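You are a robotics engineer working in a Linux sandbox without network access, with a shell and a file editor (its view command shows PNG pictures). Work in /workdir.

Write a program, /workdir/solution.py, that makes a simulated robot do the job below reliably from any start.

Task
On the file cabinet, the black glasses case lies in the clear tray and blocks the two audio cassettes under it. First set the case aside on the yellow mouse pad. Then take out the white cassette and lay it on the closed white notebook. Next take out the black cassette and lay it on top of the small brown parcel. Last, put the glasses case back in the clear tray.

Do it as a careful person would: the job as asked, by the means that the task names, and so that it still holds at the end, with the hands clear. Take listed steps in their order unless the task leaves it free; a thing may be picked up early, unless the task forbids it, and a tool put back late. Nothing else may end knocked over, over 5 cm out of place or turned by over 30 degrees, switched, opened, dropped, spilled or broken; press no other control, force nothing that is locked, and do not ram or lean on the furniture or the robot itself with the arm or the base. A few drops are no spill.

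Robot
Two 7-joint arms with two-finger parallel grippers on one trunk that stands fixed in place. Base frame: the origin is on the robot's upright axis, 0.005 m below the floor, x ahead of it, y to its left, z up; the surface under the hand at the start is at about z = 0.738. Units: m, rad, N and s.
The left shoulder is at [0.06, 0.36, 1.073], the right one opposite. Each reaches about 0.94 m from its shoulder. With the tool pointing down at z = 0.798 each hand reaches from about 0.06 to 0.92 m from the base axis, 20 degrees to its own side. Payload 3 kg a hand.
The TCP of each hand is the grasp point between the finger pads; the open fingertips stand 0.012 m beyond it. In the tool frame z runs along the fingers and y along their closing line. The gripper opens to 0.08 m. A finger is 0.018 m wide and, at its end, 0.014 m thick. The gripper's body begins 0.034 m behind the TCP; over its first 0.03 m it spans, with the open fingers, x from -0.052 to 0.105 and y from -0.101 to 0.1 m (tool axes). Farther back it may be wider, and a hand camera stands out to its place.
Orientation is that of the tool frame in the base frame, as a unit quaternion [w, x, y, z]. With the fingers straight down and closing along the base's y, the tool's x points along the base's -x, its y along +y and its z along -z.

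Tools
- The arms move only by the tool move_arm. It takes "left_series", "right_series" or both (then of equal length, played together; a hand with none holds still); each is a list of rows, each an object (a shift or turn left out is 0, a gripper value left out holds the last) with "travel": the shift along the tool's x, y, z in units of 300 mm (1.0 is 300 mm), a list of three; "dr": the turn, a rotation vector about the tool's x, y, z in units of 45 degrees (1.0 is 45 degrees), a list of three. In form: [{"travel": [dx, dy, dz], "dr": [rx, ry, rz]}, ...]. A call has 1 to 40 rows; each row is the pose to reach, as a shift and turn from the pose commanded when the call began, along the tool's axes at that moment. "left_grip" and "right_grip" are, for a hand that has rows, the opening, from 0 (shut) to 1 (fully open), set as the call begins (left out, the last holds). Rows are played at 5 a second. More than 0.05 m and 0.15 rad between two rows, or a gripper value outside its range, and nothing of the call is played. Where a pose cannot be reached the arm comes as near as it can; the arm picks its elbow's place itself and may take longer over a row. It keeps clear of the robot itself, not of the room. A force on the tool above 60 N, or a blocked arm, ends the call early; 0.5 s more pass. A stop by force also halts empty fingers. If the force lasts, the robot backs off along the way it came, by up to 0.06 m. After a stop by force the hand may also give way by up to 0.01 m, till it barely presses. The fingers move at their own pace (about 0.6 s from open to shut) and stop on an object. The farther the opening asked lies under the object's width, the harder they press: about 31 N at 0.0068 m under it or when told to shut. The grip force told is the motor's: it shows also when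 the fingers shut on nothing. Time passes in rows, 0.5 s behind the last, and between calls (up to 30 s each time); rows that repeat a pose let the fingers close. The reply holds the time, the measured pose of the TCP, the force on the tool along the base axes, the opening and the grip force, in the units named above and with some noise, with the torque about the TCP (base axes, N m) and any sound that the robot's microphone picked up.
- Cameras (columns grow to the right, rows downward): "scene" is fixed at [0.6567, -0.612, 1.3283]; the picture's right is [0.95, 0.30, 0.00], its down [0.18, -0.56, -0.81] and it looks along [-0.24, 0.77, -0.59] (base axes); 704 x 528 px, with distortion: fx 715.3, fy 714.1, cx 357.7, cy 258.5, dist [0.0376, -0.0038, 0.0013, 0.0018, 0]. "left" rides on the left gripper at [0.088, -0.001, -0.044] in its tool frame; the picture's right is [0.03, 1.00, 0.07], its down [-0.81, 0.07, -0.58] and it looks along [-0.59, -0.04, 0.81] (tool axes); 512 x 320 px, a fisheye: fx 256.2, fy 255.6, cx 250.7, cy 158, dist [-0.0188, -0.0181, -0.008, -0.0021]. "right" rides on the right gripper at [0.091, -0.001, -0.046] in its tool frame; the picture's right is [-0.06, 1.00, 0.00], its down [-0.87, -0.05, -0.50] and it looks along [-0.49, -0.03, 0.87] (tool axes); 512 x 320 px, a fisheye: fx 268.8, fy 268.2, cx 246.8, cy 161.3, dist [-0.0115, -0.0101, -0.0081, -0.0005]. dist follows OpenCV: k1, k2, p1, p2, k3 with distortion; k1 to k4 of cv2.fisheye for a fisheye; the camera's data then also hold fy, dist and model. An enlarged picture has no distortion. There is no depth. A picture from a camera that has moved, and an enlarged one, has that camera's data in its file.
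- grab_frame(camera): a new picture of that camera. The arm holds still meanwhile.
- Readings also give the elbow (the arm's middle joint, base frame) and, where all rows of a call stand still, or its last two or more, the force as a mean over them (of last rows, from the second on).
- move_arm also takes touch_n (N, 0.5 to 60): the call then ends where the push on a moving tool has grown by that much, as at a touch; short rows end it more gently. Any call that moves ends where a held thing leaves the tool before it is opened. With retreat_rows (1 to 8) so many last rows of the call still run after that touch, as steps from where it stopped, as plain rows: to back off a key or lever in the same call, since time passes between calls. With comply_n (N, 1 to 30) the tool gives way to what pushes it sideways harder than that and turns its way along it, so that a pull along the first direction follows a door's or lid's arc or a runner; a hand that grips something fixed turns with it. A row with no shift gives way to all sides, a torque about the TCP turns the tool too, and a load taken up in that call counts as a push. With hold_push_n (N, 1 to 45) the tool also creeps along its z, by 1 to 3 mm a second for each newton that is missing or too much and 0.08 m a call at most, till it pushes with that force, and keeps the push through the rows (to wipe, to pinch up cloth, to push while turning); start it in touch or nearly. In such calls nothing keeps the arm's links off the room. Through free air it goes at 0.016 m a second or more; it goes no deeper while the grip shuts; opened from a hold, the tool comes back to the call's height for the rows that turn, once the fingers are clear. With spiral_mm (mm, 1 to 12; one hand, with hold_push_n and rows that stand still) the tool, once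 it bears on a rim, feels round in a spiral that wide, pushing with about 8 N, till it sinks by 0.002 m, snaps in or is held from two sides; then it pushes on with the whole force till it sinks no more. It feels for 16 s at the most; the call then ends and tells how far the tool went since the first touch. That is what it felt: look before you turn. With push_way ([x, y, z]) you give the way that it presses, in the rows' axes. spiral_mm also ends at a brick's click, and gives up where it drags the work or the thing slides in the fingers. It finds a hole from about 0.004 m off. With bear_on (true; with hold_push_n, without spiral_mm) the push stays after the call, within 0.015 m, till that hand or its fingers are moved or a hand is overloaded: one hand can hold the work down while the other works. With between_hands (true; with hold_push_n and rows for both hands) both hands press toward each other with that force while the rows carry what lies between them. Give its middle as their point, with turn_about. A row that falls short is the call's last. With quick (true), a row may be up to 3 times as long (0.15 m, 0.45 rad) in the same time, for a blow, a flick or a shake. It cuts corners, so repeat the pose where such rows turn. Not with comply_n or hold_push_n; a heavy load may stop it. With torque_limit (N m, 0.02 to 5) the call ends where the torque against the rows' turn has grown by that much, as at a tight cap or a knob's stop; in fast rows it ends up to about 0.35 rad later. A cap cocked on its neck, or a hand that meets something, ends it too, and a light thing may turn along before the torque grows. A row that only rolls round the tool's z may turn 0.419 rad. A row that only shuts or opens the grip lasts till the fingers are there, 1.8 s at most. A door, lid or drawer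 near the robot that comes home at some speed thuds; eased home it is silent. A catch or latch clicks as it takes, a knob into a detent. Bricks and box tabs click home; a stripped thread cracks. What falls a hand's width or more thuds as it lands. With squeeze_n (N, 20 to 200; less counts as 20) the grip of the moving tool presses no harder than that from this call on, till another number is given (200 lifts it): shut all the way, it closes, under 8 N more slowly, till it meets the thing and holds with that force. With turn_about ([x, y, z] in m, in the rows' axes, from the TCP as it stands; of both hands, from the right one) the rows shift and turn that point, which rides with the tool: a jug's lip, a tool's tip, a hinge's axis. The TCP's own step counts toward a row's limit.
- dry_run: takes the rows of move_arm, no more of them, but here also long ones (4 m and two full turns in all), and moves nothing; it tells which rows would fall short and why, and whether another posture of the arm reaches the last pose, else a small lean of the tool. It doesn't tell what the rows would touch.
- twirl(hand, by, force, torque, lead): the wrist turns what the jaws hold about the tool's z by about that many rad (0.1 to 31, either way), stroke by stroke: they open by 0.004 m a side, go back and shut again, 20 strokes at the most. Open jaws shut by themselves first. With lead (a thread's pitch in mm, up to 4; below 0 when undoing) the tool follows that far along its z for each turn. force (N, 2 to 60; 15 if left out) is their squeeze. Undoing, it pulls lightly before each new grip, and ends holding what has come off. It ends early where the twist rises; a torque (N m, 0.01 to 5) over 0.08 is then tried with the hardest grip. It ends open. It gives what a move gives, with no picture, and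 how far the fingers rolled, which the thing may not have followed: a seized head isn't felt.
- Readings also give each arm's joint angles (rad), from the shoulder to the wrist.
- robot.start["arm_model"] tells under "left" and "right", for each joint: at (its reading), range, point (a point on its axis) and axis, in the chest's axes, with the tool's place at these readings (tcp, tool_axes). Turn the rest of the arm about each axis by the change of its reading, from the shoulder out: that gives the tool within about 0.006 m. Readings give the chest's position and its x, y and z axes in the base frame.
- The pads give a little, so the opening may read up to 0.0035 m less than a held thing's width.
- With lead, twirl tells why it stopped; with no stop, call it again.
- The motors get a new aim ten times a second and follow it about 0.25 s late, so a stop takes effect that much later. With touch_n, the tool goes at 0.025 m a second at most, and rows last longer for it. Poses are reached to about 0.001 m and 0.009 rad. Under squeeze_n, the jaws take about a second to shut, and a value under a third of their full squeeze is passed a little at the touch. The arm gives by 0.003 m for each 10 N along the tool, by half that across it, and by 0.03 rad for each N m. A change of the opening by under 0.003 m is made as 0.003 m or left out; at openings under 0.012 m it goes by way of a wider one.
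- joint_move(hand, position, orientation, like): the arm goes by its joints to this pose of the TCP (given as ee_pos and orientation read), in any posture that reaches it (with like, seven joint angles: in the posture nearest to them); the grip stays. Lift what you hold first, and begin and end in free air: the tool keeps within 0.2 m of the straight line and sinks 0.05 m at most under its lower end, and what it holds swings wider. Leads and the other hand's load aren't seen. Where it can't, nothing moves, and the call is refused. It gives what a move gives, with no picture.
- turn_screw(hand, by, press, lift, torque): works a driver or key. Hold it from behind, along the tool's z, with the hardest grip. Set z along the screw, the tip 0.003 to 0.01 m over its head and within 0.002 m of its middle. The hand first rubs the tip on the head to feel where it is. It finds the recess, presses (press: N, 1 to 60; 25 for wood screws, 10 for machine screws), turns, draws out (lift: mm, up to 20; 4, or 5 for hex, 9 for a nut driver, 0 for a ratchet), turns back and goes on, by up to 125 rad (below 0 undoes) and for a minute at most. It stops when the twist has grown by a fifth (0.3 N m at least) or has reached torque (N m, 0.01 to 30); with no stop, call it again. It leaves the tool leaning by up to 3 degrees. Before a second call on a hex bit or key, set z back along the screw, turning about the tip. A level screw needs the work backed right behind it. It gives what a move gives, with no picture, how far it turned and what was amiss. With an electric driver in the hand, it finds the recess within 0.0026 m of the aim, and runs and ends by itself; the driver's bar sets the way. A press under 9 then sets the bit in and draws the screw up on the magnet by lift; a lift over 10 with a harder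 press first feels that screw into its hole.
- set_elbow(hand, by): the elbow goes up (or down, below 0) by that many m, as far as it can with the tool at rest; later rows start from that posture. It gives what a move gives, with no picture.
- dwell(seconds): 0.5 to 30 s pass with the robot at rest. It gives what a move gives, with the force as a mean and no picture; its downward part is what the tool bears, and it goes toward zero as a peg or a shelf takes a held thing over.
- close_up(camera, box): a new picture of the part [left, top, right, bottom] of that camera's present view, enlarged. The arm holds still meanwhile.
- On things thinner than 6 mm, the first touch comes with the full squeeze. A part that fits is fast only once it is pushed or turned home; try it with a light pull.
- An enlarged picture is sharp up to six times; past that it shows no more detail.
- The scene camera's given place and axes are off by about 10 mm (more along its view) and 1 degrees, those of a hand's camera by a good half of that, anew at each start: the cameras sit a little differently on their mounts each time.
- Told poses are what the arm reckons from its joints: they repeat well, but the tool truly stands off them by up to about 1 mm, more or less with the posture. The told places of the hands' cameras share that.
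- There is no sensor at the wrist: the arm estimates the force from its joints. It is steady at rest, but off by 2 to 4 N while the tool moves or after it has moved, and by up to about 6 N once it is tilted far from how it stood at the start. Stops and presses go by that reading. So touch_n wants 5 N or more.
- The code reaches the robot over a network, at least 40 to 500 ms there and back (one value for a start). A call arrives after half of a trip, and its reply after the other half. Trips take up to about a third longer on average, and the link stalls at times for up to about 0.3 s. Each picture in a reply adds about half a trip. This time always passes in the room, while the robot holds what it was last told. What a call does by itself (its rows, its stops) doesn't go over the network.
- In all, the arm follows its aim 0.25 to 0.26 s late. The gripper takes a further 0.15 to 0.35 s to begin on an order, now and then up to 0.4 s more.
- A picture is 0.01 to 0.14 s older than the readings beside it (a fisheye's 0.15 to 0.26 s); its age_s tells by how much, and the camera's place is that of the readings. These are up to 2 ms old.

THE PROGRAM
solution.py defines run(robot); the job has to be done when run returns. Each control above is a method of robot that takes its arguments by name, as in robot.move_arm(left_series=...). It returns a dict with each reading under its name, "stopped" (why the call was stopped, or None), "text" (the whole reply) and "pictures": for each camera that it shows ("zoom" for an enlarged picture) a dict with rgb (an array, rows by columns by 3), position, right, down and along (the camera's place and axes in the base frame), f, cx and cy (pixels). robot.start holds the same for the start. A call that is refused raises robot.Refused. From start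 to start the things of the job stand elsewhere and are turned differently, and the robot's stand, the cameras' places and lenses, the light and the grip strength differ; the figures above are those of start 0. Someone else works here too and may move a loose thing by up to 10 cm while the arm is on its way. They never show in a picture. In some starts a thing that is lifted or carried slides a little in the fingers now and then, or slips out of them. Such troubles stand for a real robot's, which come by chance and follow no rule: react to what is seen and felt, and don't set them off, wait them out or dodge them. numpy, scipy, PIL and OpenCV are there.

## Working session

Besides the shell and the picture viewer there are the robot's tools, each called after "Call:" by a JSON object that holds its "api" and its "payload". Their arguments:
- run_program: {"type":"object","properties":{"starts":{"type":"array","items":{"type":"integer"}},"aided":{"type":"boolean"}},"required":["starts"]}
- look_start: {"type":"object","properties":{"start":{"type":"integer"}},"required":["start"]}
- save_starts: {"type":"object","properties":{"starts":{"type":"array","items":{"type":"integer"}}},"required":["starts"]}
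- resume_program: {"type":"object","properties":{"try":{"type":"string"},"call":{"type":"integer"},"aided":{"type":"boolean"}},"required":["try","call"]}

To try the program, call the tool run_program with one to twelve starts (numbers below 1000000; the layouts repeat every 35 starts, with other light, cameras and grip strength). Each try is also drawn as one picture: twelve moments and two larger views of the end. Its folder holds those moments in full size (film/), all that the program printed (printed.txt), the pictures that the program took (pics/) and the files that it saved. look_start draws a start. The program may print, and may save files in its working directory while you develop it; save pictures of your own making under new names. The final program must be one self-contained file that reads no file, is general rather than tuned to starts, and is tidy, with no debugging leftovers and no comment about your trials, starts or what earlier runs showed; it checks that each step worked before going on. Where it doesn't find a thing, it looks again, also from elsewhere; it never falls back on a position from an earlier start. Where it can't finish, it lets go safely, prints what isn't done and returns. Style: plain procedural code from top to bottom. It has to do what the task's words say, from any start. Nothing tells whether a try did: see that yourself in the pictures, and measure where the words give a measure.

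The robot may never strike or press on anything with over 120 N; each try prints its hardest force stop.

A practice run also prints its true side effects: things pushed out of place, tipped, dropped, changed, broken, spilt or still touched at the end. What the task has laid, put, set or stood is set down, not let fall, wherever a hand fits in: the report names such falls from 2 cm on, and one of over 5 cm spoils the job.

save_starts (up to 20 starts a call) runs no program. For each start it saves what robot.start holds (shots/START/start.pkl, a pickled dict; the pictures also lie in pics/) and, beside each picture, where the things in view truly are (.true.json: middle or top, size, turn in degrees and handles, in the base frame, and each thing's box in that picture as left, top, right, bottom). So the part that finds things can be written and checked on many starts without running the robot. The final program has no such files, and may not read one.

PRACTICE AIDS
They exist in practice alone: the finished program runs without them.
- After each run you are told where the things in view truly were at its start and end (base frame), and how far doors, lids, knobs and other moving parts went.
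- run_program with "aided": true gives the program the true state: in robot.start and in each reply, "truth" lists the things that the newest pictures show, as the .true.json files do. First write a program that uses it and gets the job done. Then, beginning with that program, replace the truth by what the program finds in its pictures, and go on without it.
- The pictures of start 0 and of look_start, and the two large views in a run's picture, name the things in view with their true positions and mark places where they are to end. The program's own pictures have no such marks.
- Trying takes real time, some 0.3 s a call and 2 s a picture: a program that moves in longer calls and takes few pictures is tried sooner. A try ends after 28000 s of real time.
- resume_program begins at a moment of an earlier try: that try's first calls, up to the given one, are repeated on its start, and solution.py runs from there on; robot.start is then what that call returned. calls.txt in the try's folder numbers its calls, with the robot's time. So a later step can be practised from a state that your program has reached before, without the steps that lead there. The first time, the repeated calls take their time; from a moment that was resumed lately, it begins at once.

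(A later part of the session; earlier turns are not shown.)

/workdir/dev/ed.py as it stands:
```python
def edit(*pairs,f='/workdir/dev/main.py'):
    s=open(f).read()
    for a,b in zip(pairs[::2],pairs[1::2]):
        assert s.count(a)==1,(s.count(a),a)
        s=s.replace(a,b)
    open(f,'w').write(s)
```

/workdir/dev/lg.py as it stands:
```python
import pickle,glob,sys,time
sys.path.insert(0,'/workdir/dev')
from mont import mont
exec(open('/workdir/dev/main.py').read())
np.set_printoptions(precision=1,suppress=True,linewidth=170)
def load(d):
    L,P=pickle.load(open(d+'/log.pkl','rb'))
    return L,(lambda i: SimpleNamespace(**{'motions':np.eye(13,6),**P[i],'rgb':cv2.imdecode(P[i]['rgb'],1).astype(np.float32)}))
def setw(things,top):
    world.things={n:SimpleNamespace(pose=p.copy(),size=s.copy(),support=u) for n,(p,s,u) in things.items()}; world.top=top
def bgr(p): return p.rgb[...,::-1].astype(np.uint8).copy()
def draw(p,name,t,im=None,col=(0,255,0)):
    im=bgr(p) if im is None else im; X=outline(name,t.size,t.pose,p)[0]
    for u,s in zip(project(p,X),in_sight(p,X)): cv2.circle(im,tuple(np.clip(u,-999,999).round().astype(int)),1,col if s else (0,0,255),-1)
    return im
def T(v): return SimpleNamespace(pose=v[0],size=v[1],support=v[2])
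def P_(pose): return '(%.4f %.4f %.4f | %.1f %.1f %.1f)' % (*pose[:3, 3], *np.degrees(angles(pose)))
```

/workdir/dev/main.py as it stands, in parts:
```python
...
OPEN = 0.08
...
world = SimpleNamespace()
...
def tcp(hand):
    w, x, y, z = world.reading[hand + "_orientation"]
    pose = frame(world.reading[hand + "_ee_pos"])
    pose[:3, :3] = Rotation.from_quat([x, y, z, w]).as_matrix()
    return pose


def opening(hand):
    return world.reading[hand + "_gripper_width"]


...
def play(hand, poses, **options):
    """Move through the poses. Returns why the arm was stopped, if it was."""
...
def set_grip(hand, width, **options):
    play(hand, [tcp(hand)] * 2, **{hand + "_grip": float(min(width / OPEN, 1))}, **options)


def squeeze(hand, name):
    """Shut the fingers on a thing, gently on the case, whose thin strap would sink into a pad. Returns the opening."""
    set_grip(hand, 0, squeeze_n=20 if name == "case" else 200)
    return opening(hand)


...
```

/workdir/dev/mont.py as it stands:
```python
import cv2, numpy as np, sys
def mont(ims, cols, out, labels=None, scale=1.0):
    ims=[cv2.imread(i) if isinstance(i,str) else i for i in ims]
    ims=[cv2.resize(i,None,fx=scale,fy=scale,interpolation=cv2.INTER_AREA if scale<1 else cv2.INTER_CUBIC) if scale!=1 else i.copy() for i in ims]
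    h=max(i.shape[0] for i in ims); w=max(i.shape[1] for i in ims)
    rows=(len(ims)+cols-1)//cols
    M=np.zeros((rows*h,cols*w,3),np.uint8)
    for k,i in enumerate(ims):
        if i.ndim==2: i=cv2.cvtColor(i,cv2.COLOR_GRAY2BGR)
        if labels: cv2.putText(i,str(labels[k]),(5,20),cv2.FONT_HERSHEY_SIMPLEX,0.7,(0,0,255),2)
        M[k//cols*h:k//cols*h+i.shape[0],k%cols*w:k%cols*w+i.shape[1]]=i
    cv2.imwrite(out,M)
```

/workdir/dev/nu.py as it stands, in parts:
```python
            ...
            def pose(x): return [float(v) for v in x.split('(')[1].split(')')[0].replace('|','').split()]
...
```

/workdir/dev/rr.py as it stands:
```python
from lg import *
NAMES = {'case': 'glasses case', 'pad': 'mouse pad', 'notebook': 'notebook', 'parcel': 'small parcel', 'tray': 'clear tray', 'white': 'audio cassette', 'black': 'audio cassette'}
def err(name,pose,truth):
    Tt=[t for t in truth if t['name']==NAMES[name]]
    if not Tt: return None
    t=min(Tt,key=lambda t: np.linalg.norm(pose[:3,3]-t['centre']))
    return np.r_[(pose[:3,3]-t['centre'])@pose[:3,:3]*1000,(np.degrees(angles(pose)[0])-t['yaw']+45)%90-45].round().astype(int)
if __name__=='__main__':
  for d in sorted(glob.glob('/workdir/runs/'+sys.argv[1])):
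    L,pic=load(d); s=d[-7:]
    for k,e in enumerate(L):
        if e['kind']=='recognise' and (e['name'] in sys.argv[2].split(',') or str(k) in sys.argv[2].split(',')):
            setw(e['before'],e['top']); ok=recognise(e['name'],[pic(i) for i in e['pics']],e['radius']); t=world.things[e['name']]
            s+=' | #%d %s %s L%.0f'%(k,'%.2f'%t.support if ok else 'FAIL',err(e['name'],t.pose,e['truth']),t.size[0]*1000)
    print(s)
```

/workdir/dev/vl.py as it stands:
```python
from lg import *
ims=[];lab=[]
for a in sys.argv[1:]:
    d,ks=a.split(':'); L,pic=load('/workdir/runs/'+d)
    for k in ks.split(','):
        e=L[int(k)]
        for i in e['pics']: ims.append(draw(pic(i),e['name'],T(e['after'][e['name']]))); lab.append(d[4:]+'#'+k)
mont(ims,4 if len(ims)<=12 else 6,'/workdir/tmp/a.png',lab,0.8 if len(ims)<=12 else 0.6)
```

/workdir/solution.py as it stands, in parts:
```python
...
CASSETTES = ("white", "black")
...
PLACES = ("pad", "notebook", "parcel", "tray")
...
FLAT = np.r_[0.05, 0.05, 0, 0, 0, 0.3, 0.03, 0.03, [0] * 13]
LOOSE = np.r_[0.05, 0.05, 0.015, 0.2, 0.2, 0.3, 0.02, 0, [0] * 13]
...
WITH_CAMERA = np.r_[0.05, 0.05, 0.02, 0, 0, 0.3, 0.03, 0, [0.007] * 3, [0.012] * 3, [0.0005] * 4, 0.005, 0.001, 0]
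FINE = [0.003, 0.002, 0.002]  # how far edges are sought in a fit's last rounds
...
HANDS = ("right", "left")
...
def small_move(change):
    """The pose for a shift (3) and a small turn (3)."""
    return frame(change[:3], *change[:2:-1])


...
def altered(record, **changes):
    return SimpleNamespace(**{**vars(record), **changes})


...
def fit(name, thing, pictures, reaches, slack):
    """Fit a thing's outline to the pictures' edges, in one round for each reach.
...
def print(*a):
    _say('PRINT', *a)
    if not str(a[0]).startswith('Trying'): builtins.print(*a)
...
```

Call:
{"api": "resume_program", "payload": {"try": "042_start181", "call": 99, "aided": true}}

```text
start 181: the program ran to its end; ended at 153 s after 11 calls; force stops 0; side effects: glasses case was dropped, not set down; glasses case was let fall 10 cm into its place; picture: runs/043_start181/film.png
truly, at the start (base frame, m): glasses case middle [0.861, -0.055, 0.787], turned -133.0 degrees; mouse pad middle [0.524, -0.075, 0.739], turned 72.0 degrees; audio cassette middle [0.861, -0.055, 0.762], turned -133.0 degrees; notebook middle [0.661, 0.136, 0.744], turned 138.0 degrees; audio cassette middle [0.861, -0.055, 0.751], turned -133.0 degrees; small parcel middle [0.893, 0.202, 0.768], turned -143.0 degrees; clear tray middle [0.861, -0.056, 0.761], turned -43.0 degrees; junior shampoo bottle flip lid middle [0.674, -0.257, 0.938], turned to -0.0 degrees (shut 0.0, open 150.0); junior shampoo bottle middle [0.674, -0.257, 0.835], turned -18.0 degrees; writing pad middle [0.836, -0.1, 0.74], turned -43.0 degrees
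truly, at the end (base frame, m): glasses case middle [0.832, -0.013, 0.792], turned -134.0 degrees; mouse pad middle [0.524, -0.075, 0.739], turned 72.0 degrees; audio cassette middle [0.863, -0.057, 0.762], turned -135.0 degrees; notebook middle [0.661, 0.136, 0.744], turned 138.0 degrees; audio cassette middle [0.859, -0.053, 0.751], turned -133.0 degrees; small parcel middle [0.893, 0.202, 0.768], turned -143.0 degrees; clear tray middle [0.857, -0.052, 0.761], turned -42.0 degrees; writing pad middle [0.835, -0.099, 0.74], turned -42.0 degrees; junior shampoo bottle flip lid middle [0.674, -0.257, 0.938], turned to -0.0 degrees (shut 0.0, open 150.0); junior shampoo bottle middle [0.674, -0.257, 0.835], turned -18.0 degrees; file cabinet top drawer top [0.762, 0.036, 0.738], turned -133.0 degrees
truly, parts that move: junior shampoo bottle flip lid turns from 0 (shut) to 150 (open) degrees: -0 at the start, -0 to -0 on the way, -0 at the end
```

```bash
cd /workdir/dev; cat ../runs/043_start181/trace.txt; python3 -c "
from mont import mont
mont(['../runs/043_start181/%s_%d.png'%(t,k) for t in 'ab' for k in range(3)],3,'../tmp/a.png',scale=0.7)"
```

```text
 150.5 a 0.0441 (0.8145 -0.0749 0.8989 | 45.8 -16.6 7.9) [0.3, 1.7, -0.4] [-0.19, 0.08, 0.13] [([0.832, -0.013, 0.792], -134.0, 129)]
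 152.3 0.0
 152.3 b 0.0 (0.8145 -0.0749 0.8990 | 45.8 -16.7 7.9) [0.2, 0.7, 0.4] [-0.14, 0.11, 0.11] [([0.832, -0.013, 0.792], -134.0, 129)]
 152.3 cpu 0.571210639
```

View /workdir/tmp/a.png

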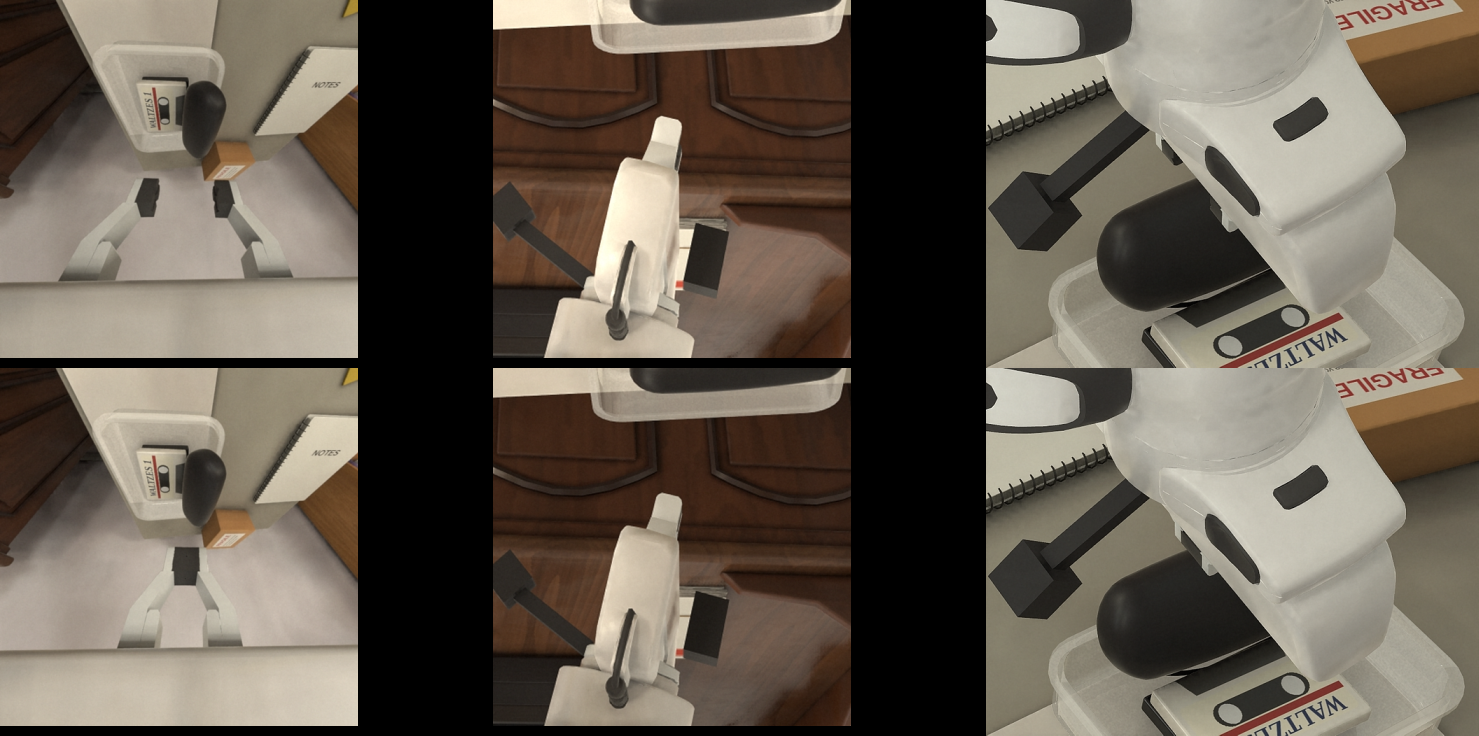

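```bash
cd /workdir/runs; for d in */; do if [ -f $d/trace.txt ] && ! grep -q "SEED" $d/solution.py && ! grep -q "^RESUME" $d/solution.py; then n=$(grep -c "  grip " $d/trace.txt); l=$(grep -c "STOP.*left the tool" $d/trace.txt); echo -n "${d%/}:$n/$l "; fi; done; echo; grep -l "left the tool" */trace.txt | while read f; do d=$(dirname $f); if ! grep -q SEED $d/solution.py; then echo == $d; grep -B6 -m1 "STOP.*left the tool" $f | grep -E "PLAN|grip|STOP" | cut -c1-150; fi; done
```

```text
008_start1:0/0 008_start19:0/0 008_start5:0/0 008_start6:0/0 009_start1:5/1 009_start6:0/0 010_start14:4/0 010_start16:5/0 010_start2:5/0 010_start3:5/0 010_start5:5/0 010_start6:0/0 011_start35:5/1 011_start39:4/0 011_start42:2/1 011_start43:6/0 011_start44:11/0 011_start45:5/0 011_start46:5/0 011_start47:3/0 011_start48:6/1 011_start50:13/1 011_start54:4/0 011_start6:5/0 031_start74:0/0 032_start73:0/0 032_start74:0/0 032_start79:0/0 032_start80:0/0 032_start81:0/0 032_start82:0/0 032_start83:0/0 032_start84:0/0 033_start73:6/1 033_start77:4/0 033_start78:5/0 033_start85:4/0 033_start86:5/0 033_start87:5/1 033_start88:4/0 033_start89:4/0 042_start142:5/1 042_start143:5/0 042_start146:5/0 042_start156:5/0 042_start181:1/1 042_start191:6/1 
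== 009_start1
 177.5 PLAN#22 white notebook left call 117 (0.0000 0.0000 0.0095 | 180.0 0.0 0.0) cost 0.13 0.02 room 0.024 0.028 finger 0.0100 0.1s
 196.1   grip 0.0630 of 0.0640 force 34.8 call 126
 196.1   STOP call 127 stopped in row 15 (left hand): the held thing left the tool; the commanded pose is now the measured one ['stopped in row 15 (le
== 011_start35
 240.4 PLAN#32 black parcel left call 162 (0.0000 0.0000 0.0095 | 180.0 0.0 0.0) cost 0.21 0.19 room 0.013 0.013 finger 0.0031 0.2s
 260.3   grip 0.0631 of 0.0640 force 42.0 call 171
 260.3   STOP call 172 stopped in row 17 (left hand): the held thing left the tool; the comma []
== 011_start42
 176.3 PLAN#22 white notebook right call 116 (0.0000 0.0000 0.0095 | 180.0 0.0 0.0) cost 0.02 0.18 room 0.025 0.015 finger 0.0025 0.1s
 197.1   grip 0.0629 of 0.0640 force 58.0 call 125
 197.1   STOP call 126 stopped in row 6 (right hand): the held thing left the tool; the comma []
== 011_start48
 205.8 PLAN#22 white notebook right call 114 (0.0000 0.0000 0.0095 | 180.0 0.0 0.0) cost 0.02 0.18 room 0.024 0.028 finger 0.0084 0.1s
 229.7   grip 0.0627 of 0.0640 force 41.4 call 123
 229.7   STOP call 124 stopped in row 15 (right hand): the held thing left the tool; the comm []
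== 011_start50
 302.1   grip 0.0629 of 0.0640 force 58.8 call 167
 306.8   STOP call 170 stopped in row 5 (right hand): the held thing left the tool; the comma []
== 021_start47
 408.6 PLAN#29 black parcel right call 98 (0.0200 -0.0000 0.0110 | 180.0 -17.2 0.0) cost 0.53 0.32 room 0.012 0.047 finger -0.0008 0.1s
 428.2   grip 0.0632 of 0.0640 force 25.5 call 108
 428.2   STOP call 109 stopped in row 6 (right hand): the held thing left the tool; the comma []
== 022_start47
 517.9 PLAN#55 black parcel right call 183 (0.0200 -0.0000 0.0110 | 180.0 -17.2 0.0) cost 0.11 0.32 room 0.012 0.047 finger 0.0010 0.1s
 543.0   grip 0.0632 of 0.0640 force 25.5 call 193
 543.0   STOP call 194 stopped in row 7 (right hand): the held thing left the tool; the comma []
== 033_start73
 306.4 PLAN#50 black parcel left call 223 (0.0000 0.0000 0.0095 | 180.0 0.0 0.0) cost 0.10 0.22 room 0.048 0.012 finger 0.0050 0.2s
 325.8   grip 0.0631 of 0.0640 force 33.2 call 232
 325.8   STOP call 233 stopped in row 5 (left hand): the held thing left the tool; the comman []
== 033_start87
 208.0 PLAN#28 white notebook right call 145 (0.0000 0.0000 0.0095 | 180.0 0.0 0.0) cost 0.00 0.13 room 0.023 0.013 finger 0.0048 0.1s
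 232.4   grip 0.0633 of 0.0640 force 30.1 call 154
 232.4   STOP call 155 stopped in row 11 (right hand): the held thing left the tool; the comm []
== 042_start142
 305.9 PLAN#54 black white right call 225 (0.0000 0.0000 0.0101 | 180.0 -5.7 0.0) cost 0.05 0.17 room 0.013 0.020 finger 0.0011 0.2s
 331.3   grip 0.0632 of 0.0640 force 47.4 call 234
 331.3   STOP call 235 stopped in row 18 (right hand): the held thing left the tool; the comm []
== 042_start181
 122.4 PLAN#15 case pad right call 89 (0.0300 -0.0050 0.0020 | 180.0 -17.2 0.0) cost 1.39 0.08 room 0.004 0.037 finger 0.0107 0.1s
 147.6   grip 0.0673 of 0.0601 force 18.8 call 98
 147.6   STOP call 99 stopped in row 8 (right hand): the held thing left the tool; the comma []
== 042_start191
 117.7 PLAN#15 case pad right call 88 (0.0300 -0.0050 0.0020 | 180.0 -11.5 0.0) cost 0.29 0.02 room 0.033 0.049 finger 0.0137 0.1s
 142.0   grip 0.0706 of 0.0622 force 17.1 call 97
 142.0   STOP call 98 stopped in row 15 (right hand): the held thing left the tool; the comm []
```

```bash
cd /workdir/dev; python3 - <<'E'
from ed import edit
edit('''def set_grip(hand, width, **options):
    play(hand, [tcp(hand)] * 2, **{hand + "_grip": float(min(width / OPEN, 1))}, **options)
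''','''def set_grip(hand, width, rows=2):
    play(hand, [tcp(hand)] * rows, **{hand + "_grip": float(min(width / OPEN, 1))})
''','''def squeeze(hand, name):
    """Shut the fingers on a thing, gently on the case, whose thin strap would sink into a pad. Returns the opening."""
    set_grip(hand, 0, squeeze_n=20 if name == "case" else 200)
''','''def squeeze(hand):
    """Shut the fingers and let them come to rest. Returns the opening."""
    set_grip(hand, 0, rows=5)
''','abs(squeeze(hand, name) - thing','abs(squeeze(hand) - thing','< squeeze(hand, name) <','< squeeze(hand) <','squeeze(world.held.hand, world.held.name)','squeeze(world.held.hand)')
E
sed -n 9,32p ../runs/042_start142/trace.txt | cut -c1-150; echo; sed -n 9,75p ../runs/042_start156/trace.txt | grep -vE "see#.* (pad|parcel|tray)" | cut -c1-150
```

```text
  93.2   see#7 parcel 0.97 (0.7573 0.1752 0.7606 | -59.0 0.0 0.0) L 0.128  ERR [1 1 1] yaw 0 tilt 0
 123.1   see#10 case 0.87 (0.7964 -0.0993 0.7804 | -140.8 -2.8 -19.6) L 0.162  ERR [ 8 -3  1] yaw -4 tilt 0
 123.1   see#11 pad 0.99 (0.5565 -0.0941 0.7321 | -47.0 0.0 0.0) L 0.186  ERR [-1  0  0] yaw -0 tilt 0
 123.1   see#12 notebook 0.98 (0.6395 0.0617 0.7369 | -65.5 0.0 0.0) L 0.202  ERR [-1 -5  1] yaw -1 tilt 0
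 123.1   see#13 parcel 0.98 (0.7565 0.1756 0.7606 | -59.0 0.0 0.0) L 0.128  ERR [1 0 1] yaw 0 tilt 0
 123.1   see#14 tray 0.86 (0.8008 -0.0976 0.7541 | 42.7 0.0 0.0) L 0.186  ERR [-1  1  1] yaw -0 tilt 0
 123.1 PLAN#15 case pad right call 88 (0.0100 -0.0050 0.0020 | 180.0 -5.7 0.0) cost 0.16 0.16 room 0.021 0.045 finger 0.0071 0.1s
 133.7   see#16 case 0.76 (0.8077 -0.0897 0.7737 | -136.1 -3.4 -0.3) L 0.159 MOVED 0.016 ERR [-7 -2 -4] yaw 1 tilt 0
 133.7   see#17 case 0.83 (0.8067 -0.0972 0.7764 | -139.5 -2.5 -50.1) L 0.150  ERR [-1  3  1] yaw -2 tilt 0
 143.4   see#18 pad 0.99 (0.5563 -0.0939 0.7321 | -47.0 0.0 0.0) L 0.186  ERR [-1  0  0] yaw -0 tilt 0
 143.4   see#19 notebook 0.98 (0.6395 0.0617 0.7369 | -65.5 0.0 0.0) L 0.202  ERR [-1 -5  1] yaw -1 tilt 0
 143.4   see#20 parcel 0.98 (0.7564 0.1757 0.7606 | -58.9 0.0 0.0) L 0.128  ERR [1 0 1] yaw 0 tilt 0
 143.4   see#21 tray 0.86 (0.8008 -0.0976 0.7541 | 42.7 0.0 0.0) L 0.186  ERR [-1  1  1] yaw -0 tilt 0
 143.4 PLAN#22 NONE case call 102
 143.4 NUDGE 2 (-0.0013 0.0350 0.0000 | -0.0 0.0 0.0) drag 0.0s
 158.3   feel [ 0.8 -0.2 17. ]  the force on th
 165.8   see#23 case 0.90 (0.8064 -0.0956 0.7785 | -139.7 0.2 5.2) L 0.148 MOVED 0.036 ERR [0 1 0] yaw 0 tilt 15
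 171.6   see#24 pad 0.99 (0.5565 -0.0940 0.7321 | -47.0 0.0 0.0) L 0.186  ERR [-1  0  0] yaw -0 tilt 0
 171.6   see#25 notebook 0.97 (0.6394 0.0614 0.7369 | -65.5 0.0 0.0) L 0.202  ERR [ 0 -5  1] yaw -1 tilt 0
 171.6   see#26 parcel 0.98 (0.7565 0.1754 0.7606 | -59.0 0.0 0.0) L 0.128  ERR [1 0 1] yaw 0 tilt 0
 171.6   see#27 tray 0.86 (0.8025 -0.0988 0.7541 | 41.9 0.0 0.0) L 0.186  ERR [-1  1  1] yaw -1 tilt 0
 171.6 PLAN#28 case pad right call 119 (0.0000 -0.0050 0.0020 | 180.0 0.0 0.0) cost 0.05 0.15 room 0.035 0.044 finger 0.0053 0.1s
 178.0   see#29 case 0.91 (0.8063 -0.0951 0.7786 | -139.7 0.3 7.5) L 0.147  ERR [0 0 1] yaw 0 tilt 15
 187.9   feel [ 0.2  0.1 -0.2] 

  86.9   see#6 notebook 0.83 (0.7025 0.0460 0.7442 | -44.9 0.0 0.0) L 0.201  ERR [-2 -5  2] yaw 0 tilt 0
 119.1   see#10 case 0.85 (0.8656 -0.1016 0.7848 | -136.2 0.5 12.2) L 0.160  ERR [ 1 -3 -1] yaw 2 tilt 1
 119.1   see#12 notebook FAILED (0.7025 0.0460 0.7442 | -44.9 0.0 0.0) L 0.201  ERR [-2 -5  2] yaw 0 tilt 0
 119.1 PLAN#15 case pad right call 78 (0.0200 -0.0050 0.0020 | 180.0 -11.5 0.0) cost 0.02 0.02 room 0.021 0.049 finger 0.0032 0.1s
 119.1   tight -0.014
 133.8   see#16 case 0.88 (0.8662 -0.1024 0.7881 | -140.6 -2.2 -14.6) L 0.160  ERR [ 1 -2  2] yaw -3 tilt 1
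 133.8   see#17 case 0.87 (0.8663 -0.1023 0.7880 | -140.6 -2.3 -15.1) L 0.160  ERR [ 1 -2  2] yaw -3 tilt 1
 133.8   tight -0.014
 140.9   see#19 notebook FAILED (0.7025 0.0460 0.7442 | -44.9 0.0 0.0) L 0.201  ERR [-2 -5  2] yaw 0 tilt 0
 140.9 PLAN#22 case pad right call 92 (0.0300 -0.0050 0.0020 | 180.0 -17.2 0.0) cost 0.32 0.02 room 0.023 0.038 finger 0.0113 0.1s
 140.9   tight 0.003
 149.2   see#23 case 0.92 (0.8660 -0.1031 0.7884 | -137.7 -0.8 -4.7) L 0.158  ERR [ 2 -1  2] yaw 0 tilt 1
 149.2   see#24 case 0.92 (0.8659 -0.1032 0.7885 | -137.7 -0.7 -4.8) L 0.158  ERR [ 2 -1  2] yaw 0 tilt 1
 149.2   tight 0.003
 156.2   see#26 notebook FAILED (0.7025 0.0460 0.7442 | -44.9 0.0 0.0) L 0.201  ERR [-2 -5  2] yaw 0 tilt 0
 156.2 PLAN#29 case pad right call 106 (0.0300 -0.0050 0.0020 | 180.0 -11.5 0.0) cost 0.28 0.02 room 0.036 0.049 finger 0.0134 0.1s
 156.2   tight -0.008
 164.4   see#30 case 0.92 (0.8654 -0.1032 0.7886 | -137.8 -0.8 -4.8) L 0.158  ERR [ 2 -2  2] yaw 0 tilt 1
 174.7   feel [-0.2 -0.8  0.3] 
 177.2   feel [-0.  -0.1 -0.3] 
 179.1   grip 0.0611 of 0.0609 force 17.1 call 115
 179.1   carry height 0.062
 185.6   aim#32 0.61 (-0.0030 -0.0024 0.0001 | -0.0 6.7 -2.1) w 0.0611 ERR [ 2 -1  3] yaw 5 tilt 5
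 192.7   feel [ 0.2  0.1 13.9]  the force on th
 195.8   feel [-0.6  0.3 -0.2] 
 199.8   loose 3 0.68 -0.0049
 202.2   see#33 case 0.85 (0.5722 -0.1133 0.7595 | -178.5 1.6 26.5) L 0.160  ERR [ 1 -1  1] yaw 2 tilt 0
 234.0   see#37 white FAILED (0.8626 -0.1028 0.7616 | 0.0 0.0 0.0) L 0.100  ERR [-6  0  2] yaw -42 tilt 0
 246.7   see#38 white 0.89 (0.8677 -0.1009 0.7564 | -138.0 0.1 1.8) L 0.100  ERR [ 0 -3 -4] yaw -0 tilt 0
 266.4   see#39 notebook FAILED (0.7025 0.0460 0.7442 | -44.9 0.0 0.0) L 0.201  ERR [-2 -5  2] yaw 0 tilt 0
 271.8   see#40 notebook 1.00 (0.7043 0.0458 0.7442 | -44.8 0.0 0.0) L 0.202  ERR [ 0 -3  2] yaw 0 tilt 0
 271.8 PLAN#44 white notebook right call 172 (0.0200 -0.0000 0.0107 | 180.0 -11.5 0.0) cost 0.44 0.18 room 0.015 0.028 finger 0.0073 0.1s
 283.3   see#45 white 0.94 (0.8655 -0.1036 0.7625 | -138.5 -1.7 -0.1) L 0.100  ERR [ 3 -2  2] yaw -0 tilt 0
 293.6   feel [ 0.2 -0.3  0.4] 
 296.5   feel [ 0.   0.  -0.7] 
 298.4   grip 0.0629 of 0.0640 force 26.6 call 182
 298.4   carry height 0.070
 304.3   see#46 notebook 0.82 (0.7009 0.0453 0.7442 | -45.0 0.0 0.0) L 0.202  ERR [-2 -6  2] yaw 0 tilt 0
 304.3   aim#47 0.91 (-0.0041 -0.0004 -0.0051 | -0.0 1.3 -0.2) w 0.0629 ERR [ 1  0 -3] yaw -0 tilt 2
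 311.8   feel [-0.2  0.3  6.6]  the force on th
 315.5   see#48 white 0.89 (0.6995 0.0504 0.7567 | 135.4 -3.8 -0.1) L 0.100  ERR [7 1 3] yaw 0 tilt 0
 315.5   tight -0.020
 325.1   see#49 notebook 0.83 (0.7029 0.0462 0.7442 | -44.9 0.0 0.0) L 0.201  ERR [-2 -4  2] yaw 0 tilt 0
 349.1   see#52 black 0.84 (0.8685 -0.1009 0.7451 | -138.2 -0.3 0.3) L 0.100  ERR [-1 -2 -4] yaw -0 tilt 0
 349.1   see#55 notebook FAILED (0.7029 0.0462 0.7442 | -44.9 0.0 0.0) L 0.201  ERR [-2 -4  2] yaw 0 tilt 0
 349.1 PLAN#57 black white right call 225 (0.0300 -0.0000 0.0107 | 180.0 -11.5 0.0) cost 1.06 0.17 room 0.006 0.032 finger 0.0022 0.2s
 364.7   see#58 black 0.90 (0.8659 -0.1027 0.7505 | -137.9 -2.1 -1.8) L 0.100  ERR [ 2 -2  1] yaw 0 tilt 0
 378.1   feel [-0.2  0.1 -0.2] 
 380.9   feel [-0.2 -0.5  0.5] 
```

```bash
cd /workdir/dev; head -9 ../runs/042_start142/trace.txt | cut -c1-150;  head -9 ../runs/042_start156/trace.txt | cut -c1-150; python3 vl.py 042_start142:10,16 042_start156:10,16,23,33
```

```text
  28.4   see#2 pad 0.99 (0.5482 -0.1058 0.7395 | -47.6 0.0 0.0) L 0.182  ERR [  2 -14   7] yaw -1 tilt 0
  57.4   elbow [-0.279, 0.089, 0.51] None
  58.3 calib 8 0.991 (0.0036 0.0036 0.0038 | -0.5 -0.0 -0.1) [-0.  -0.   0.1  0.  -0.9  0.   0. ] ERR [-1  0 -1] yaw -0 tilt 0
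  61.8   see#3 pad 1.00 (0.5606 -0.0900 0.7315 | -47.1 0.0 0.0) L 0.182  ERR [-1  6 -1] yaw -0 tilt 0
  87.3 calib 8 0.988 (-0.0080 0.0008 -0.0042 | -0.0 0.2 0.0) [-0.  -0.   0.  -0.   0.9 -0.2  0. ] ERR [-1  0  0] yaw 0 tilt 0
  93.2   see#4 case 0.84 (0.7974 -0.1005 0.7796 | -138.8 -0.6 -18.6) L 0.156  ERR [ 8 -1  1] yaw -2 tilt 0
  93.2   see#5 tray 0.86 (0.8011 -0.0978 0.7541 | 42.7 0.0 0.0) L 0.186  ERR [-1  1  1] yaw -0 tilt 0
  93.2   see#6 notebook 0.98 (0.6401 0.0608 0.7369 | -65.7 0.0 0.0) L 0.203  ERR [ 0 -4  1] yaw -1 tilt 0
  93.2   see#7 parcel 0.97 (0.7573 0.1752 0.7606 | -59.0 0.0 0.0) L 0.128  ERR [1 1 1] yaw 0 tilt 0
  30.2   see#2 pad 1.00 (0.5537 -0.1157 0.7395 | 6.5 0.0 0.0) L 0.194  ERR [-17  -5   2] yaw 0 tilt 0
  37.9   tight 0.006
  58.9 calib 7 0.987 (-0.0003 0.0027 -0.0064 | -0.0 -0.6 -0.6) [ 0.  -0.  -0.1 -0.   2.2 -0.3  0. ] ERR [-1  2 -2] yaw 0 tilt 0
  62.7   see#3 pad 0.99 (0.5677 -0.1088 0.7353 | 6.2 0.0 0.0) L 0.204  ERR [-2  0 -2] yaw 0 tilt 0
  62.7   tight 0.001
  80.4 calib 5 0.992 (-0.0019 0.0075 0.0042 | -0.0 0.1 0.3) [-0.  -0.   0.  -0.   1.3 -0.2  0. ] ERR [0 0 2] yaw 1 tilt 0
  86.9   see#4 case 0.83 (0.8650 -0.1027 0.7836 | -135.8 1.9 12.9) L 0.156  ERR [ 2 -3 -2] yaw 2 tilt 1
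  86.9   see#5 tray 0.82 (0.8626 -0.1028 0.7614 | 42.2 0.0 0.0) L 0.202  ERR [-5  4  1] yaw 0 tilt 0
  86.9   see#6 notebook 0.83 (0.7025 0.0460 0.7442 | -44.9 0.0 0.0) L 0.201  ERR [-2 -5  2] yaw 0 tilt 0
```

View /workdir/tmp/a.png

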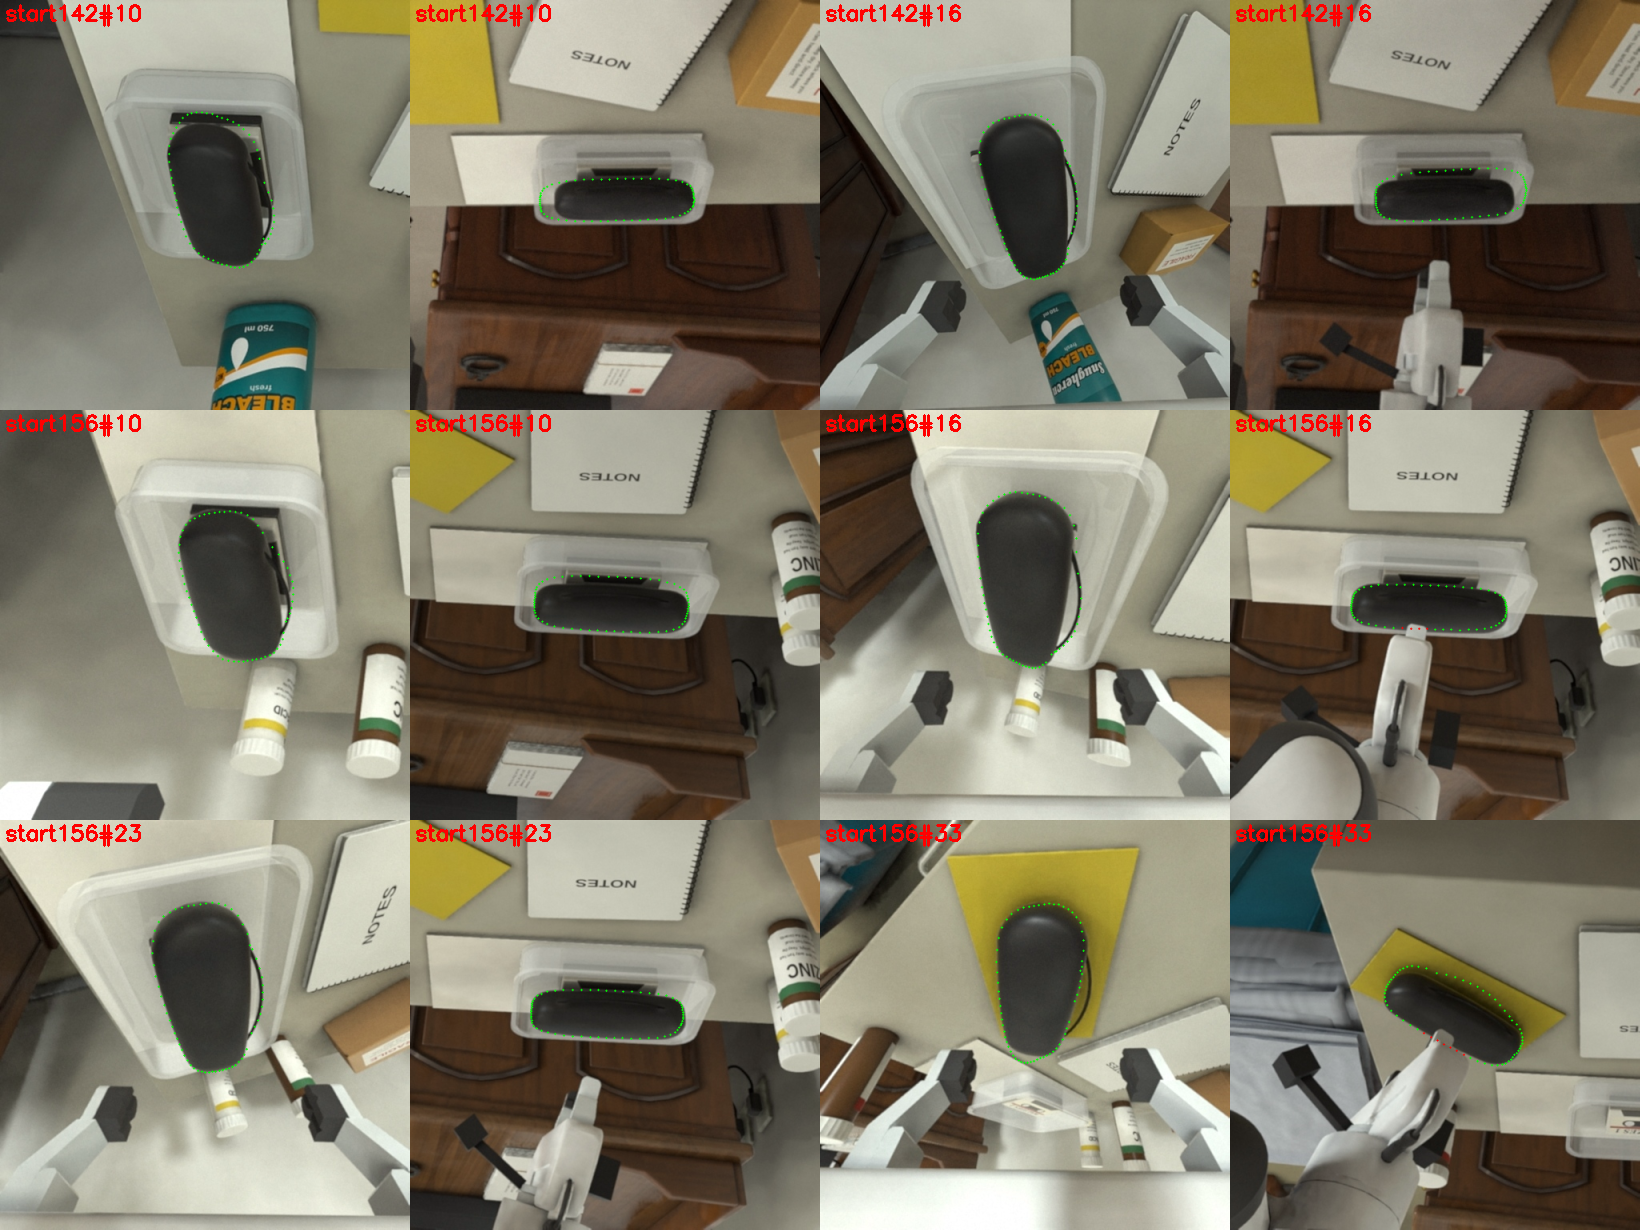

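```bash
cd /workdir/dev; cat cal7.py; nproc; free -g | head -2; ls -d ../runs/03[1-9]* ../runs/042* | xargs -n1 basename | tr '\n' ' '; grep -h calib ../runs/03[1-9]*/trace.txt ../runs/042*/trace.txt | awk '{print $3}' | sort | uniq -c
```

```text
from rr import *
tot={}
V={'none':[0]*7,'j5':[0,0,0,0,.005,0,0],'j5b':[0,0,0,0,.01,0,0],'cur':[.0005]*4+[.005,.001,0],'wide':[.001]*4+[.01,.002,0]}
for d in sorted(sum((glob.glob('/workdir/runs/'+a) for a in sys.argv[1:]),[])):
    L,pic=load(d)
    for k in (2,3):
        P=[pic(i) for i in range(L[k]['pics'][0],L[k+1]['pics'][0])]; setw(L[k]['after'],L[k]['top'])
        C={t:fit('pad',world.things['pad'],P,[0.03, 0.03, 0.015, 0.008]+FINE,np.r_[WITH_CAMERA[:14],v])[1] for t,v in V.items()}
        for tag,c in C.items():
            e=[e for e in L[4:] if e['kind']=='recognise' and e['name']=='parcel' and e['ok']][0]; n='parcel'
            p=[pic(i) for i in L[4]['pics'] if pic(i).hand==P[0].hand][0]; p.pose=p.pose@np.linalg.inv(small_move(C['cur']@p.motions))@small_move(c@p.motions)
            t=T(e['after'][n]); tr=[u for u in e['truth'] if u['name']==NAMES[n]][0]; t.pose=t.pose.copy(); t.pose[:3,3]=tr['centre']
            f=fit(n,t,[p],[0.008]+FINE,FLAT)[0]; tot.setdefault(tag,[]).append(np.linalg.norm((f.pose-t.pose)[:3,3]*1000))
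for k,v in tot.items(): print(k,np.array(v),np.sqrt(np.mean(np.square(v))).round(2))
2
               total        used        free      shared  buff/cache   available
Mem:               3           0           3           0           0           3
031_start74 032_start73 032_start74 032_start79 032_start80 032_start81 032_start82 032_start83 032_start84 033_start73 033_start77 033_start78 033_start85 033_start86 033_start87 033_start88 033_start89 034_start106 034_start109 034_start114 034_start115 034_start116 034_start117 034_start118 034_start119 035_start109 035_start110 035_start114 035_start116 035_start117 035_start119 036_start114 037_start110 038_start114 039_start105 039_start107 039_start108 039_start111 039_start112 039_start113 039_start120 039_start121 042_start142 042_start143 042_start146 042_start156 042_start181 042_start191       1 5
     21 7
     68 8
```

```bash
cd /workdir/dev; cat rr.py; cat > cal8.py <<'E'
from lg import *
NAMES={'case': 'glasses case', 'pad': 'mouse pad', 'notebook': 'notebook', 'parcel': 'small parcel', 'tray': 'clear tray', 'white': 'audio cassette', 'black': 'audio cassette'}
R=[0.03, 0.03, 0.015, 0.008]+FINE
tot={}
def wide(p):
    m=np.zeros((2,13,6)); m[HANDS.index(p.hand)]=p.motions; return altered(p,motions=m.reshape(26,6))
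ds=[d for d in sorted(sum((glob.glob('/workdir/runs/'+a) for a in sys.argv[2:]),[])) if '\nRESUME' not in open(d+'/solution.py').read()]
for d in ds[int(sys.argv[1])::2]:
    L,pic=load(d)
    if L[2]['name']!='pad' or L[3]['name']!='pad' or L[4]['name']!='case': continue
    P={h:[pic(i) for i in range(L[k]['pics'][0],L[k+1]['pics'][0])] for h,k in zip(HANDS,(2,3))}
    C={'sep':{h:fit('pad',T(L[k]['after']['pad']),P[h],R,WITH_CAMERA)[1] for h,k in zip(HANDS,(2,3))}}
    pad,c=fit('pad',T(L[2]['after']['pad']),[wide(p) for h in HANDS for p in P[h]],R,np.r_[WITH_CAMERA,WITH_CAMERA[8:]])
    C['joint']=dict(zip(HANDS,c.reshape(2,13)))
    line=d[-12:]+' %.3f'%pad.support
    for tag,c in C.items():
        E={}
        for e in [e for e in L[4:60] if e['kind']=='recognise' and e['ok'] and e['name'] in ('case','white','black','parcel','tray')][:22]:
            n=e['name']; t=T(e['after'][n]); tr=[u for u in e['truth'] if u['name']==NAMES[n]]
            if not tr: continue
            tr=min(tr,key=lambda u:np.linalg.norm(t.pose[:3,3]-u['centre']))
            if tr.get('tilt',0)>20: continue
            ps=[pic(i) for i in e['pics']]
            for p in ps: p.pose=p.pose@np.linalg.inv(small_move(C['sep'][p.hand]@p.motions))@small_move(c[p.hand]@p.motions)
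            if n in PLACES: t.pose=t.pose.copy(); t.pose[2,3]+=(pad.pose[2,3]-L[4]['before']['pad'][0][2,3])*(tag!='sep')
            f=fit(n,t,ps,[0.005]+FINE,FLAT if n in PLACES else LOOSE)[0]
            E.setdefault('cass' if n in CASSETTES else n,[]).append((np.linalg.norm(f.pose[:3,3]-tr['centre'])*1000,f.support))
        line+=' | '+tag+' '+' '.join('%s %.1f %.2f'%(n[:4],*np.mean(v,0)) for n,v in sorted(E.items()))
        for n,v in E.items(): tot.setdefault((tag,n),[]).append(np.mean(v,0))
    print(line,flush=True)
for k,v in sorted(tot.items(),key=lambda kv:kv[0][::-1]): v=np.array(v); print(k,'rms %.2f max %.1f support %.3f min %.2f'%(np.sqrt((v[:,0]**2).mean()),v[:,0].max(),v[:,1].mean(),v[:,1].min()))
E
for k in 0 1; do OMP_NUM_THREADS=1 python3 cal8.py $k '033*' '034*' '039*' '042*' > ../tmp/c$k.txt 2>&1 & done; wait; cat ../tmp/c0.txt ../tmp/c1.txt
```

```text
from lg import *
NAMES = {'case': 'glasses case', 'pad': 'mouse pad', 'notebook': 'notebook', 'parcel': 'small parcel', 'tray': 'clear tray', 'white': 'audio cassette', 'black': 'audio cassette'}
def err(name,pose,truth):
    Tt=[t for t in truth if t['name']==NAMES[name]]
    if not Tt: return None
    t=min(Tt,key=lambda t: np.linalg.norm(pose[:3,3]-t['centre']))
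    return np.r_[(pose[:3,3]-t['centre'])@pose[:3,:3]*1000,(np.degrees(angles(pose)[0])-t['yaw']+45)%90-45].round().astype(int)
if __name__=='__main__':
  for d in sorted(glob.glob('/workdir/runs/'+sys.argv[1])):
    L,pic=load(d); s=d[-7:]
    for k,e in enumerate(L):
        if e['kind']=='recognise' and (e['name'] in sys.argv[2].split(',') or str(k) in sys.argv[2].split(',')):
            setw(e['before'],e['top']); ok=recognise(e['name'],[pic(i) for i in e['pics']],e['radius']); t=world.things[e['name']]
            s+=' | #%d %s %s L%.0f'%(k,'%.2f'%t.support if ok else 'FAIL',err(e['name'],t.pose,e['truth']),t.size[0]*1000)
    print(s)
/033_start73 0.991 | sep case 2.2 0.96 cass 1.7 0.93 parc 2.7 0.91 tray 2.7 0.85 | joint case 2.1 0.96 cass 1.3 0.94 parc 2.7 0.91 tray 2.6 0.86
/033_start78 0.992 | sep case 1.7 0.96 cass 1.1 0.99 parc 0.8 0.98 tray 0.6 0.87 | joint case 1.8 0.96 cass 1.1 0.99 parc 0.9 0.98 tray 0.7 0.87
/033_start86 0.989 | sep case 1.2 0.96 cass 1.4 0.96 parc 1.5 0.95 tray 2.8 0.82 | joint case 1.5 0.96 cass 1.0 0.96 parc 1.5 0.98 tray 2.1 0.84
/033_start88 0.991 | sep case 1.3 0.96 cass 1.2 0.99 parc 0.7 0.87 tray 1.7 0.85 | joint case 1.4 0.97 cass 1.0 0.99 parc 0.7 0.87 tray 1.6 0.86
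034_start106 0.988 | sep case 4.4 0.91 cass 1.8 0.93 parc 0.6 0.95 tray 1.8 0.80 | joint case 3.7 0.94 cass 1.0 0.98 parc 0.3 0.98 tray 1.4 0.83
034_start114 0.991 | sep case 2.4 0.95 cass 2.0 0.99 parc 0.8 0.97 tray 2.0 0.82 | joint case 1.4 0.95 cass 1.3 0.99 parc 0.4 0.98 tray 1.7 0.84
034_start116 0.989 | sep case 1.3 0.96 cass 1.1 0.99 parc 1.2 0.97 tray 1.4 0.82 | joint case 1.3 0.96 cass 1.2 0.99 parc 1.2 0.98 tray 1.7 0.83
034_start118 0.992 | sep case 0.7 0.95 cass 0.4 0.99 parc 0.8 0.98 tray 1.6 0.83 | joint case 0.7 0.95 cass 0.5 0.99 parc 0.6 0.98 tray 1.3 0.86
039_start105 0.992 | sep case 1.2 0.97 cass 1.0 0.99 parc 1.9 0.98 tray 1.3 0.86 | joint case 1.2 0.97 cass 0.9 0.99 parc 1.8 0.98 tray 1.2 0.86
039_start108 0.992 | sep case 2.1 0.94 cass 2.1 0.99 parc 1.9 0.90 tray 2.3 0.79 | joint case 1.4 0.94 cass 1.3 0.99 parc 1.5 0.95 tray 2.1 0.81
039_start112 0.990 | sep case 1.0 0.96 cass 0.9 0.99 parc 1.4 0.97 tray 2.8 0.83 | joint case 1.2 0.96 cass 0.9 0.99 parc 0.4 0.97 tray 2.4 0.84
039_start120 0.992 | sep case 1.7 0.95 cass 1.5 0.99 parc 1.4 0.96 tray 1.2 0.88 | joint case 1.5 0.96 cass 1.4 0.99 parc 1.2 0.98 tray 1.4 0.87
042_start142 0.988 | sep case 4.4 0.87 cass 1.1 0.99 parc 1.1 0.98 tray 1.8 0.84 | joint case 4.4 0.87 cass 0.9 0.99 parc 1.2 0.97 tray 1.5 0.84
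042_start146 0.992 | sep case 0.6 0.95 cass 0.5 0.97 parc 0.5 0.97 tray 1.8 0.86 | joint case 0.5 0.96 cass 0.3 0.98 parc 1.0 0.98 tray 1.1 0.87
042_start181 0.992 | sep case 1.6 0.98 parc 0.6 0.98 tray 1.3 0.83 | joint case 0.6 0.96 parc 1.0 0.98 tray 0.9 0.86
('joint', 'case') rms 1.95 max 4.4 support 0.951 min 0.87
('sep', 'case') rms 2.16 max 4.4 support 0.948 min 0.87
('joint', 'cass') rms 1.05 max 1.4 support 0.984 min 0.94
('sep', 'cass') rms 1.37 max 2.1 support 0.978 min 0.93
('joint', 'parcel') rms 1.26 max 2.7 support 0.965 min 0.87
('sep', 'parcel') rms 1.33 max 2.7 support 0.954 min 0.87
('joint', 'tray') rms 1.67 max 2.6 support 0.848 min 0.81
('sep', 'tray') rms 1.91 max 2.8 support 0.836 min 0.79
/033_start77 0.993 | sep case 1.3 0.97 cass 1.2 0.99 parc 0.5 0.84 tray 2.7 0.86 | joint case 0.9 0.97 cass 0.7 0.99 parc 0.5 0.87 tray 2.7 0.86
/033_start85 0.992 | sep case 2.0 0.97 cass 2.0 0.99 parc 1.5 0.79 tray 0.9 0.87 | joint case 1.8 0.96 cass 1.7 0.99 parc 1.8 0.87 tray 0.9 0.88
/033_start87 0.994 | sep case 1.1 0.96 cass 0.9 0.99 parc 1.0 0.92 tray 1.0 0.76 | joint case 0.9 0.96 cass 0.8 0.99 parc 0.9 0.92 tray 1.0 0.77
/033_start89 0.992 | sep case 1.2 0.95 cass 1.0 0.99 parc 1.4 0.85 tray 1.3 0.83 | joint case 1.1 0.96 cass 0.6 0.99 parc 1.2 0.87 tray 0.7 0.85
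034_start109 0.991 | sep case 1.2 0.93 cass 1.1 0.98 parc 0.9 0.94 tray 1.6 0.84 | joint case 1.0 0.95 cass 0.9 0.99 parc 0.9 0.96 tray 1.7 0.86
034_start115 0.988 | sep case 1.6 0.94 cass 1.3 0.99 parc 1.6 0.93 tray 1.5 0.88 | joint case 1.5 0.94 cass 1.2 0.99 parc 1.2 0.95 tray 1.6 0.89
034_start117 0.991 | sep case 1.1 0.94 cass 1.2 0.98 parc 0.9 0.98 tray 1.1 0.83 | joint case 0.9 0.95 cass 0.7 0.99 parc 0.7 0.99 tray 1.5 0.83
034_start119 0.992 | sep case 1.3 0.96 parc 1.4 0.96 tray 1.5 0.87 | joint case 1.0 0.96 parc 0.8 0.97 tray 1.4 0.87
039_start107 0.991 | sep case 220.8 0.89 parc 1.1 0.94 tray 2.3 0.79 | joint case 220.7 0.90 parc 0.7 0.96 tray 2.2 0.81
039_start111 0.992 | sep case 0.7 0.96 cass 0.7 1.00 parc 0.7 0.98 tray 1.2 0.85 | joint case 0.6 0.96 cass 0.7 0.99 parc 1.3 0.98 tray 1.5 0.85
039_start113 0.991 | sep case 2.0 0.93 parc 0.2 0.97 tray 1.6 0.87 | joint case 1.7 0.93 parc 0.3 0.98 tray 1.4 0.88
039_start121 0.985 | sep case 2.7 0.92 cass 3.0 0.95 parc 2.5 0.95 tray 2.8 0.83 | joint case 1.9 0.96 cass 1.2 0.99 parc 0.4 0.98 tray 2.0 0.82
042_start143 0.993 | sep case 1.0 0.96 cass 0.9 0.94 parc 0.9 0.91 tray 1.9 0.85 | joint case 1.0 0.95 cass 0.8 0.94 parc 0.8 0.92 tray 1.5 0.85
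042_start156 0.978 | sep case 3.1 0.88 cass 5.3 0.89 parc 3.5 0.87 tray 4.8 0.80 | joint case 2.2 0.91 cass 2.0 0.96 parc 2.1 0.97 tray 2.3 0.87
042_start191 0.985 | sep case 1.9 0.94 cass 2.9 0.97 parc 0.7 0.98 tray 2.2 0.84 | joint case 0.9 0.96 cass 1.3 0.99 parc 0.7 0.98 tray 2.0 0.84
('joint', 'case') rms 56.99 max 220.7 support 0.949 min 0.90
('sep', 'case') rms 57.03 max 220.8 support 0.940 min 0.88
('joint', 'cass') rms 1.12 max 2.0 support 0.985 min 0.94
('sep', 'cass') rms 2.20 max 5.3 support 0.971 min 0.89
('joint', 'parcel') rms 1.07 max 2.1 support 0.945 min 0.87
('sep', 'parcel') rms 1.48 max 3.5 support 0.922 min 0.79
('joint', 'tray') rms 1.71 max 2.7 support 0.848 min 0.77
('sep', 'tray') rms 2.14 max 4.8 support 0.838 min 0.76
```

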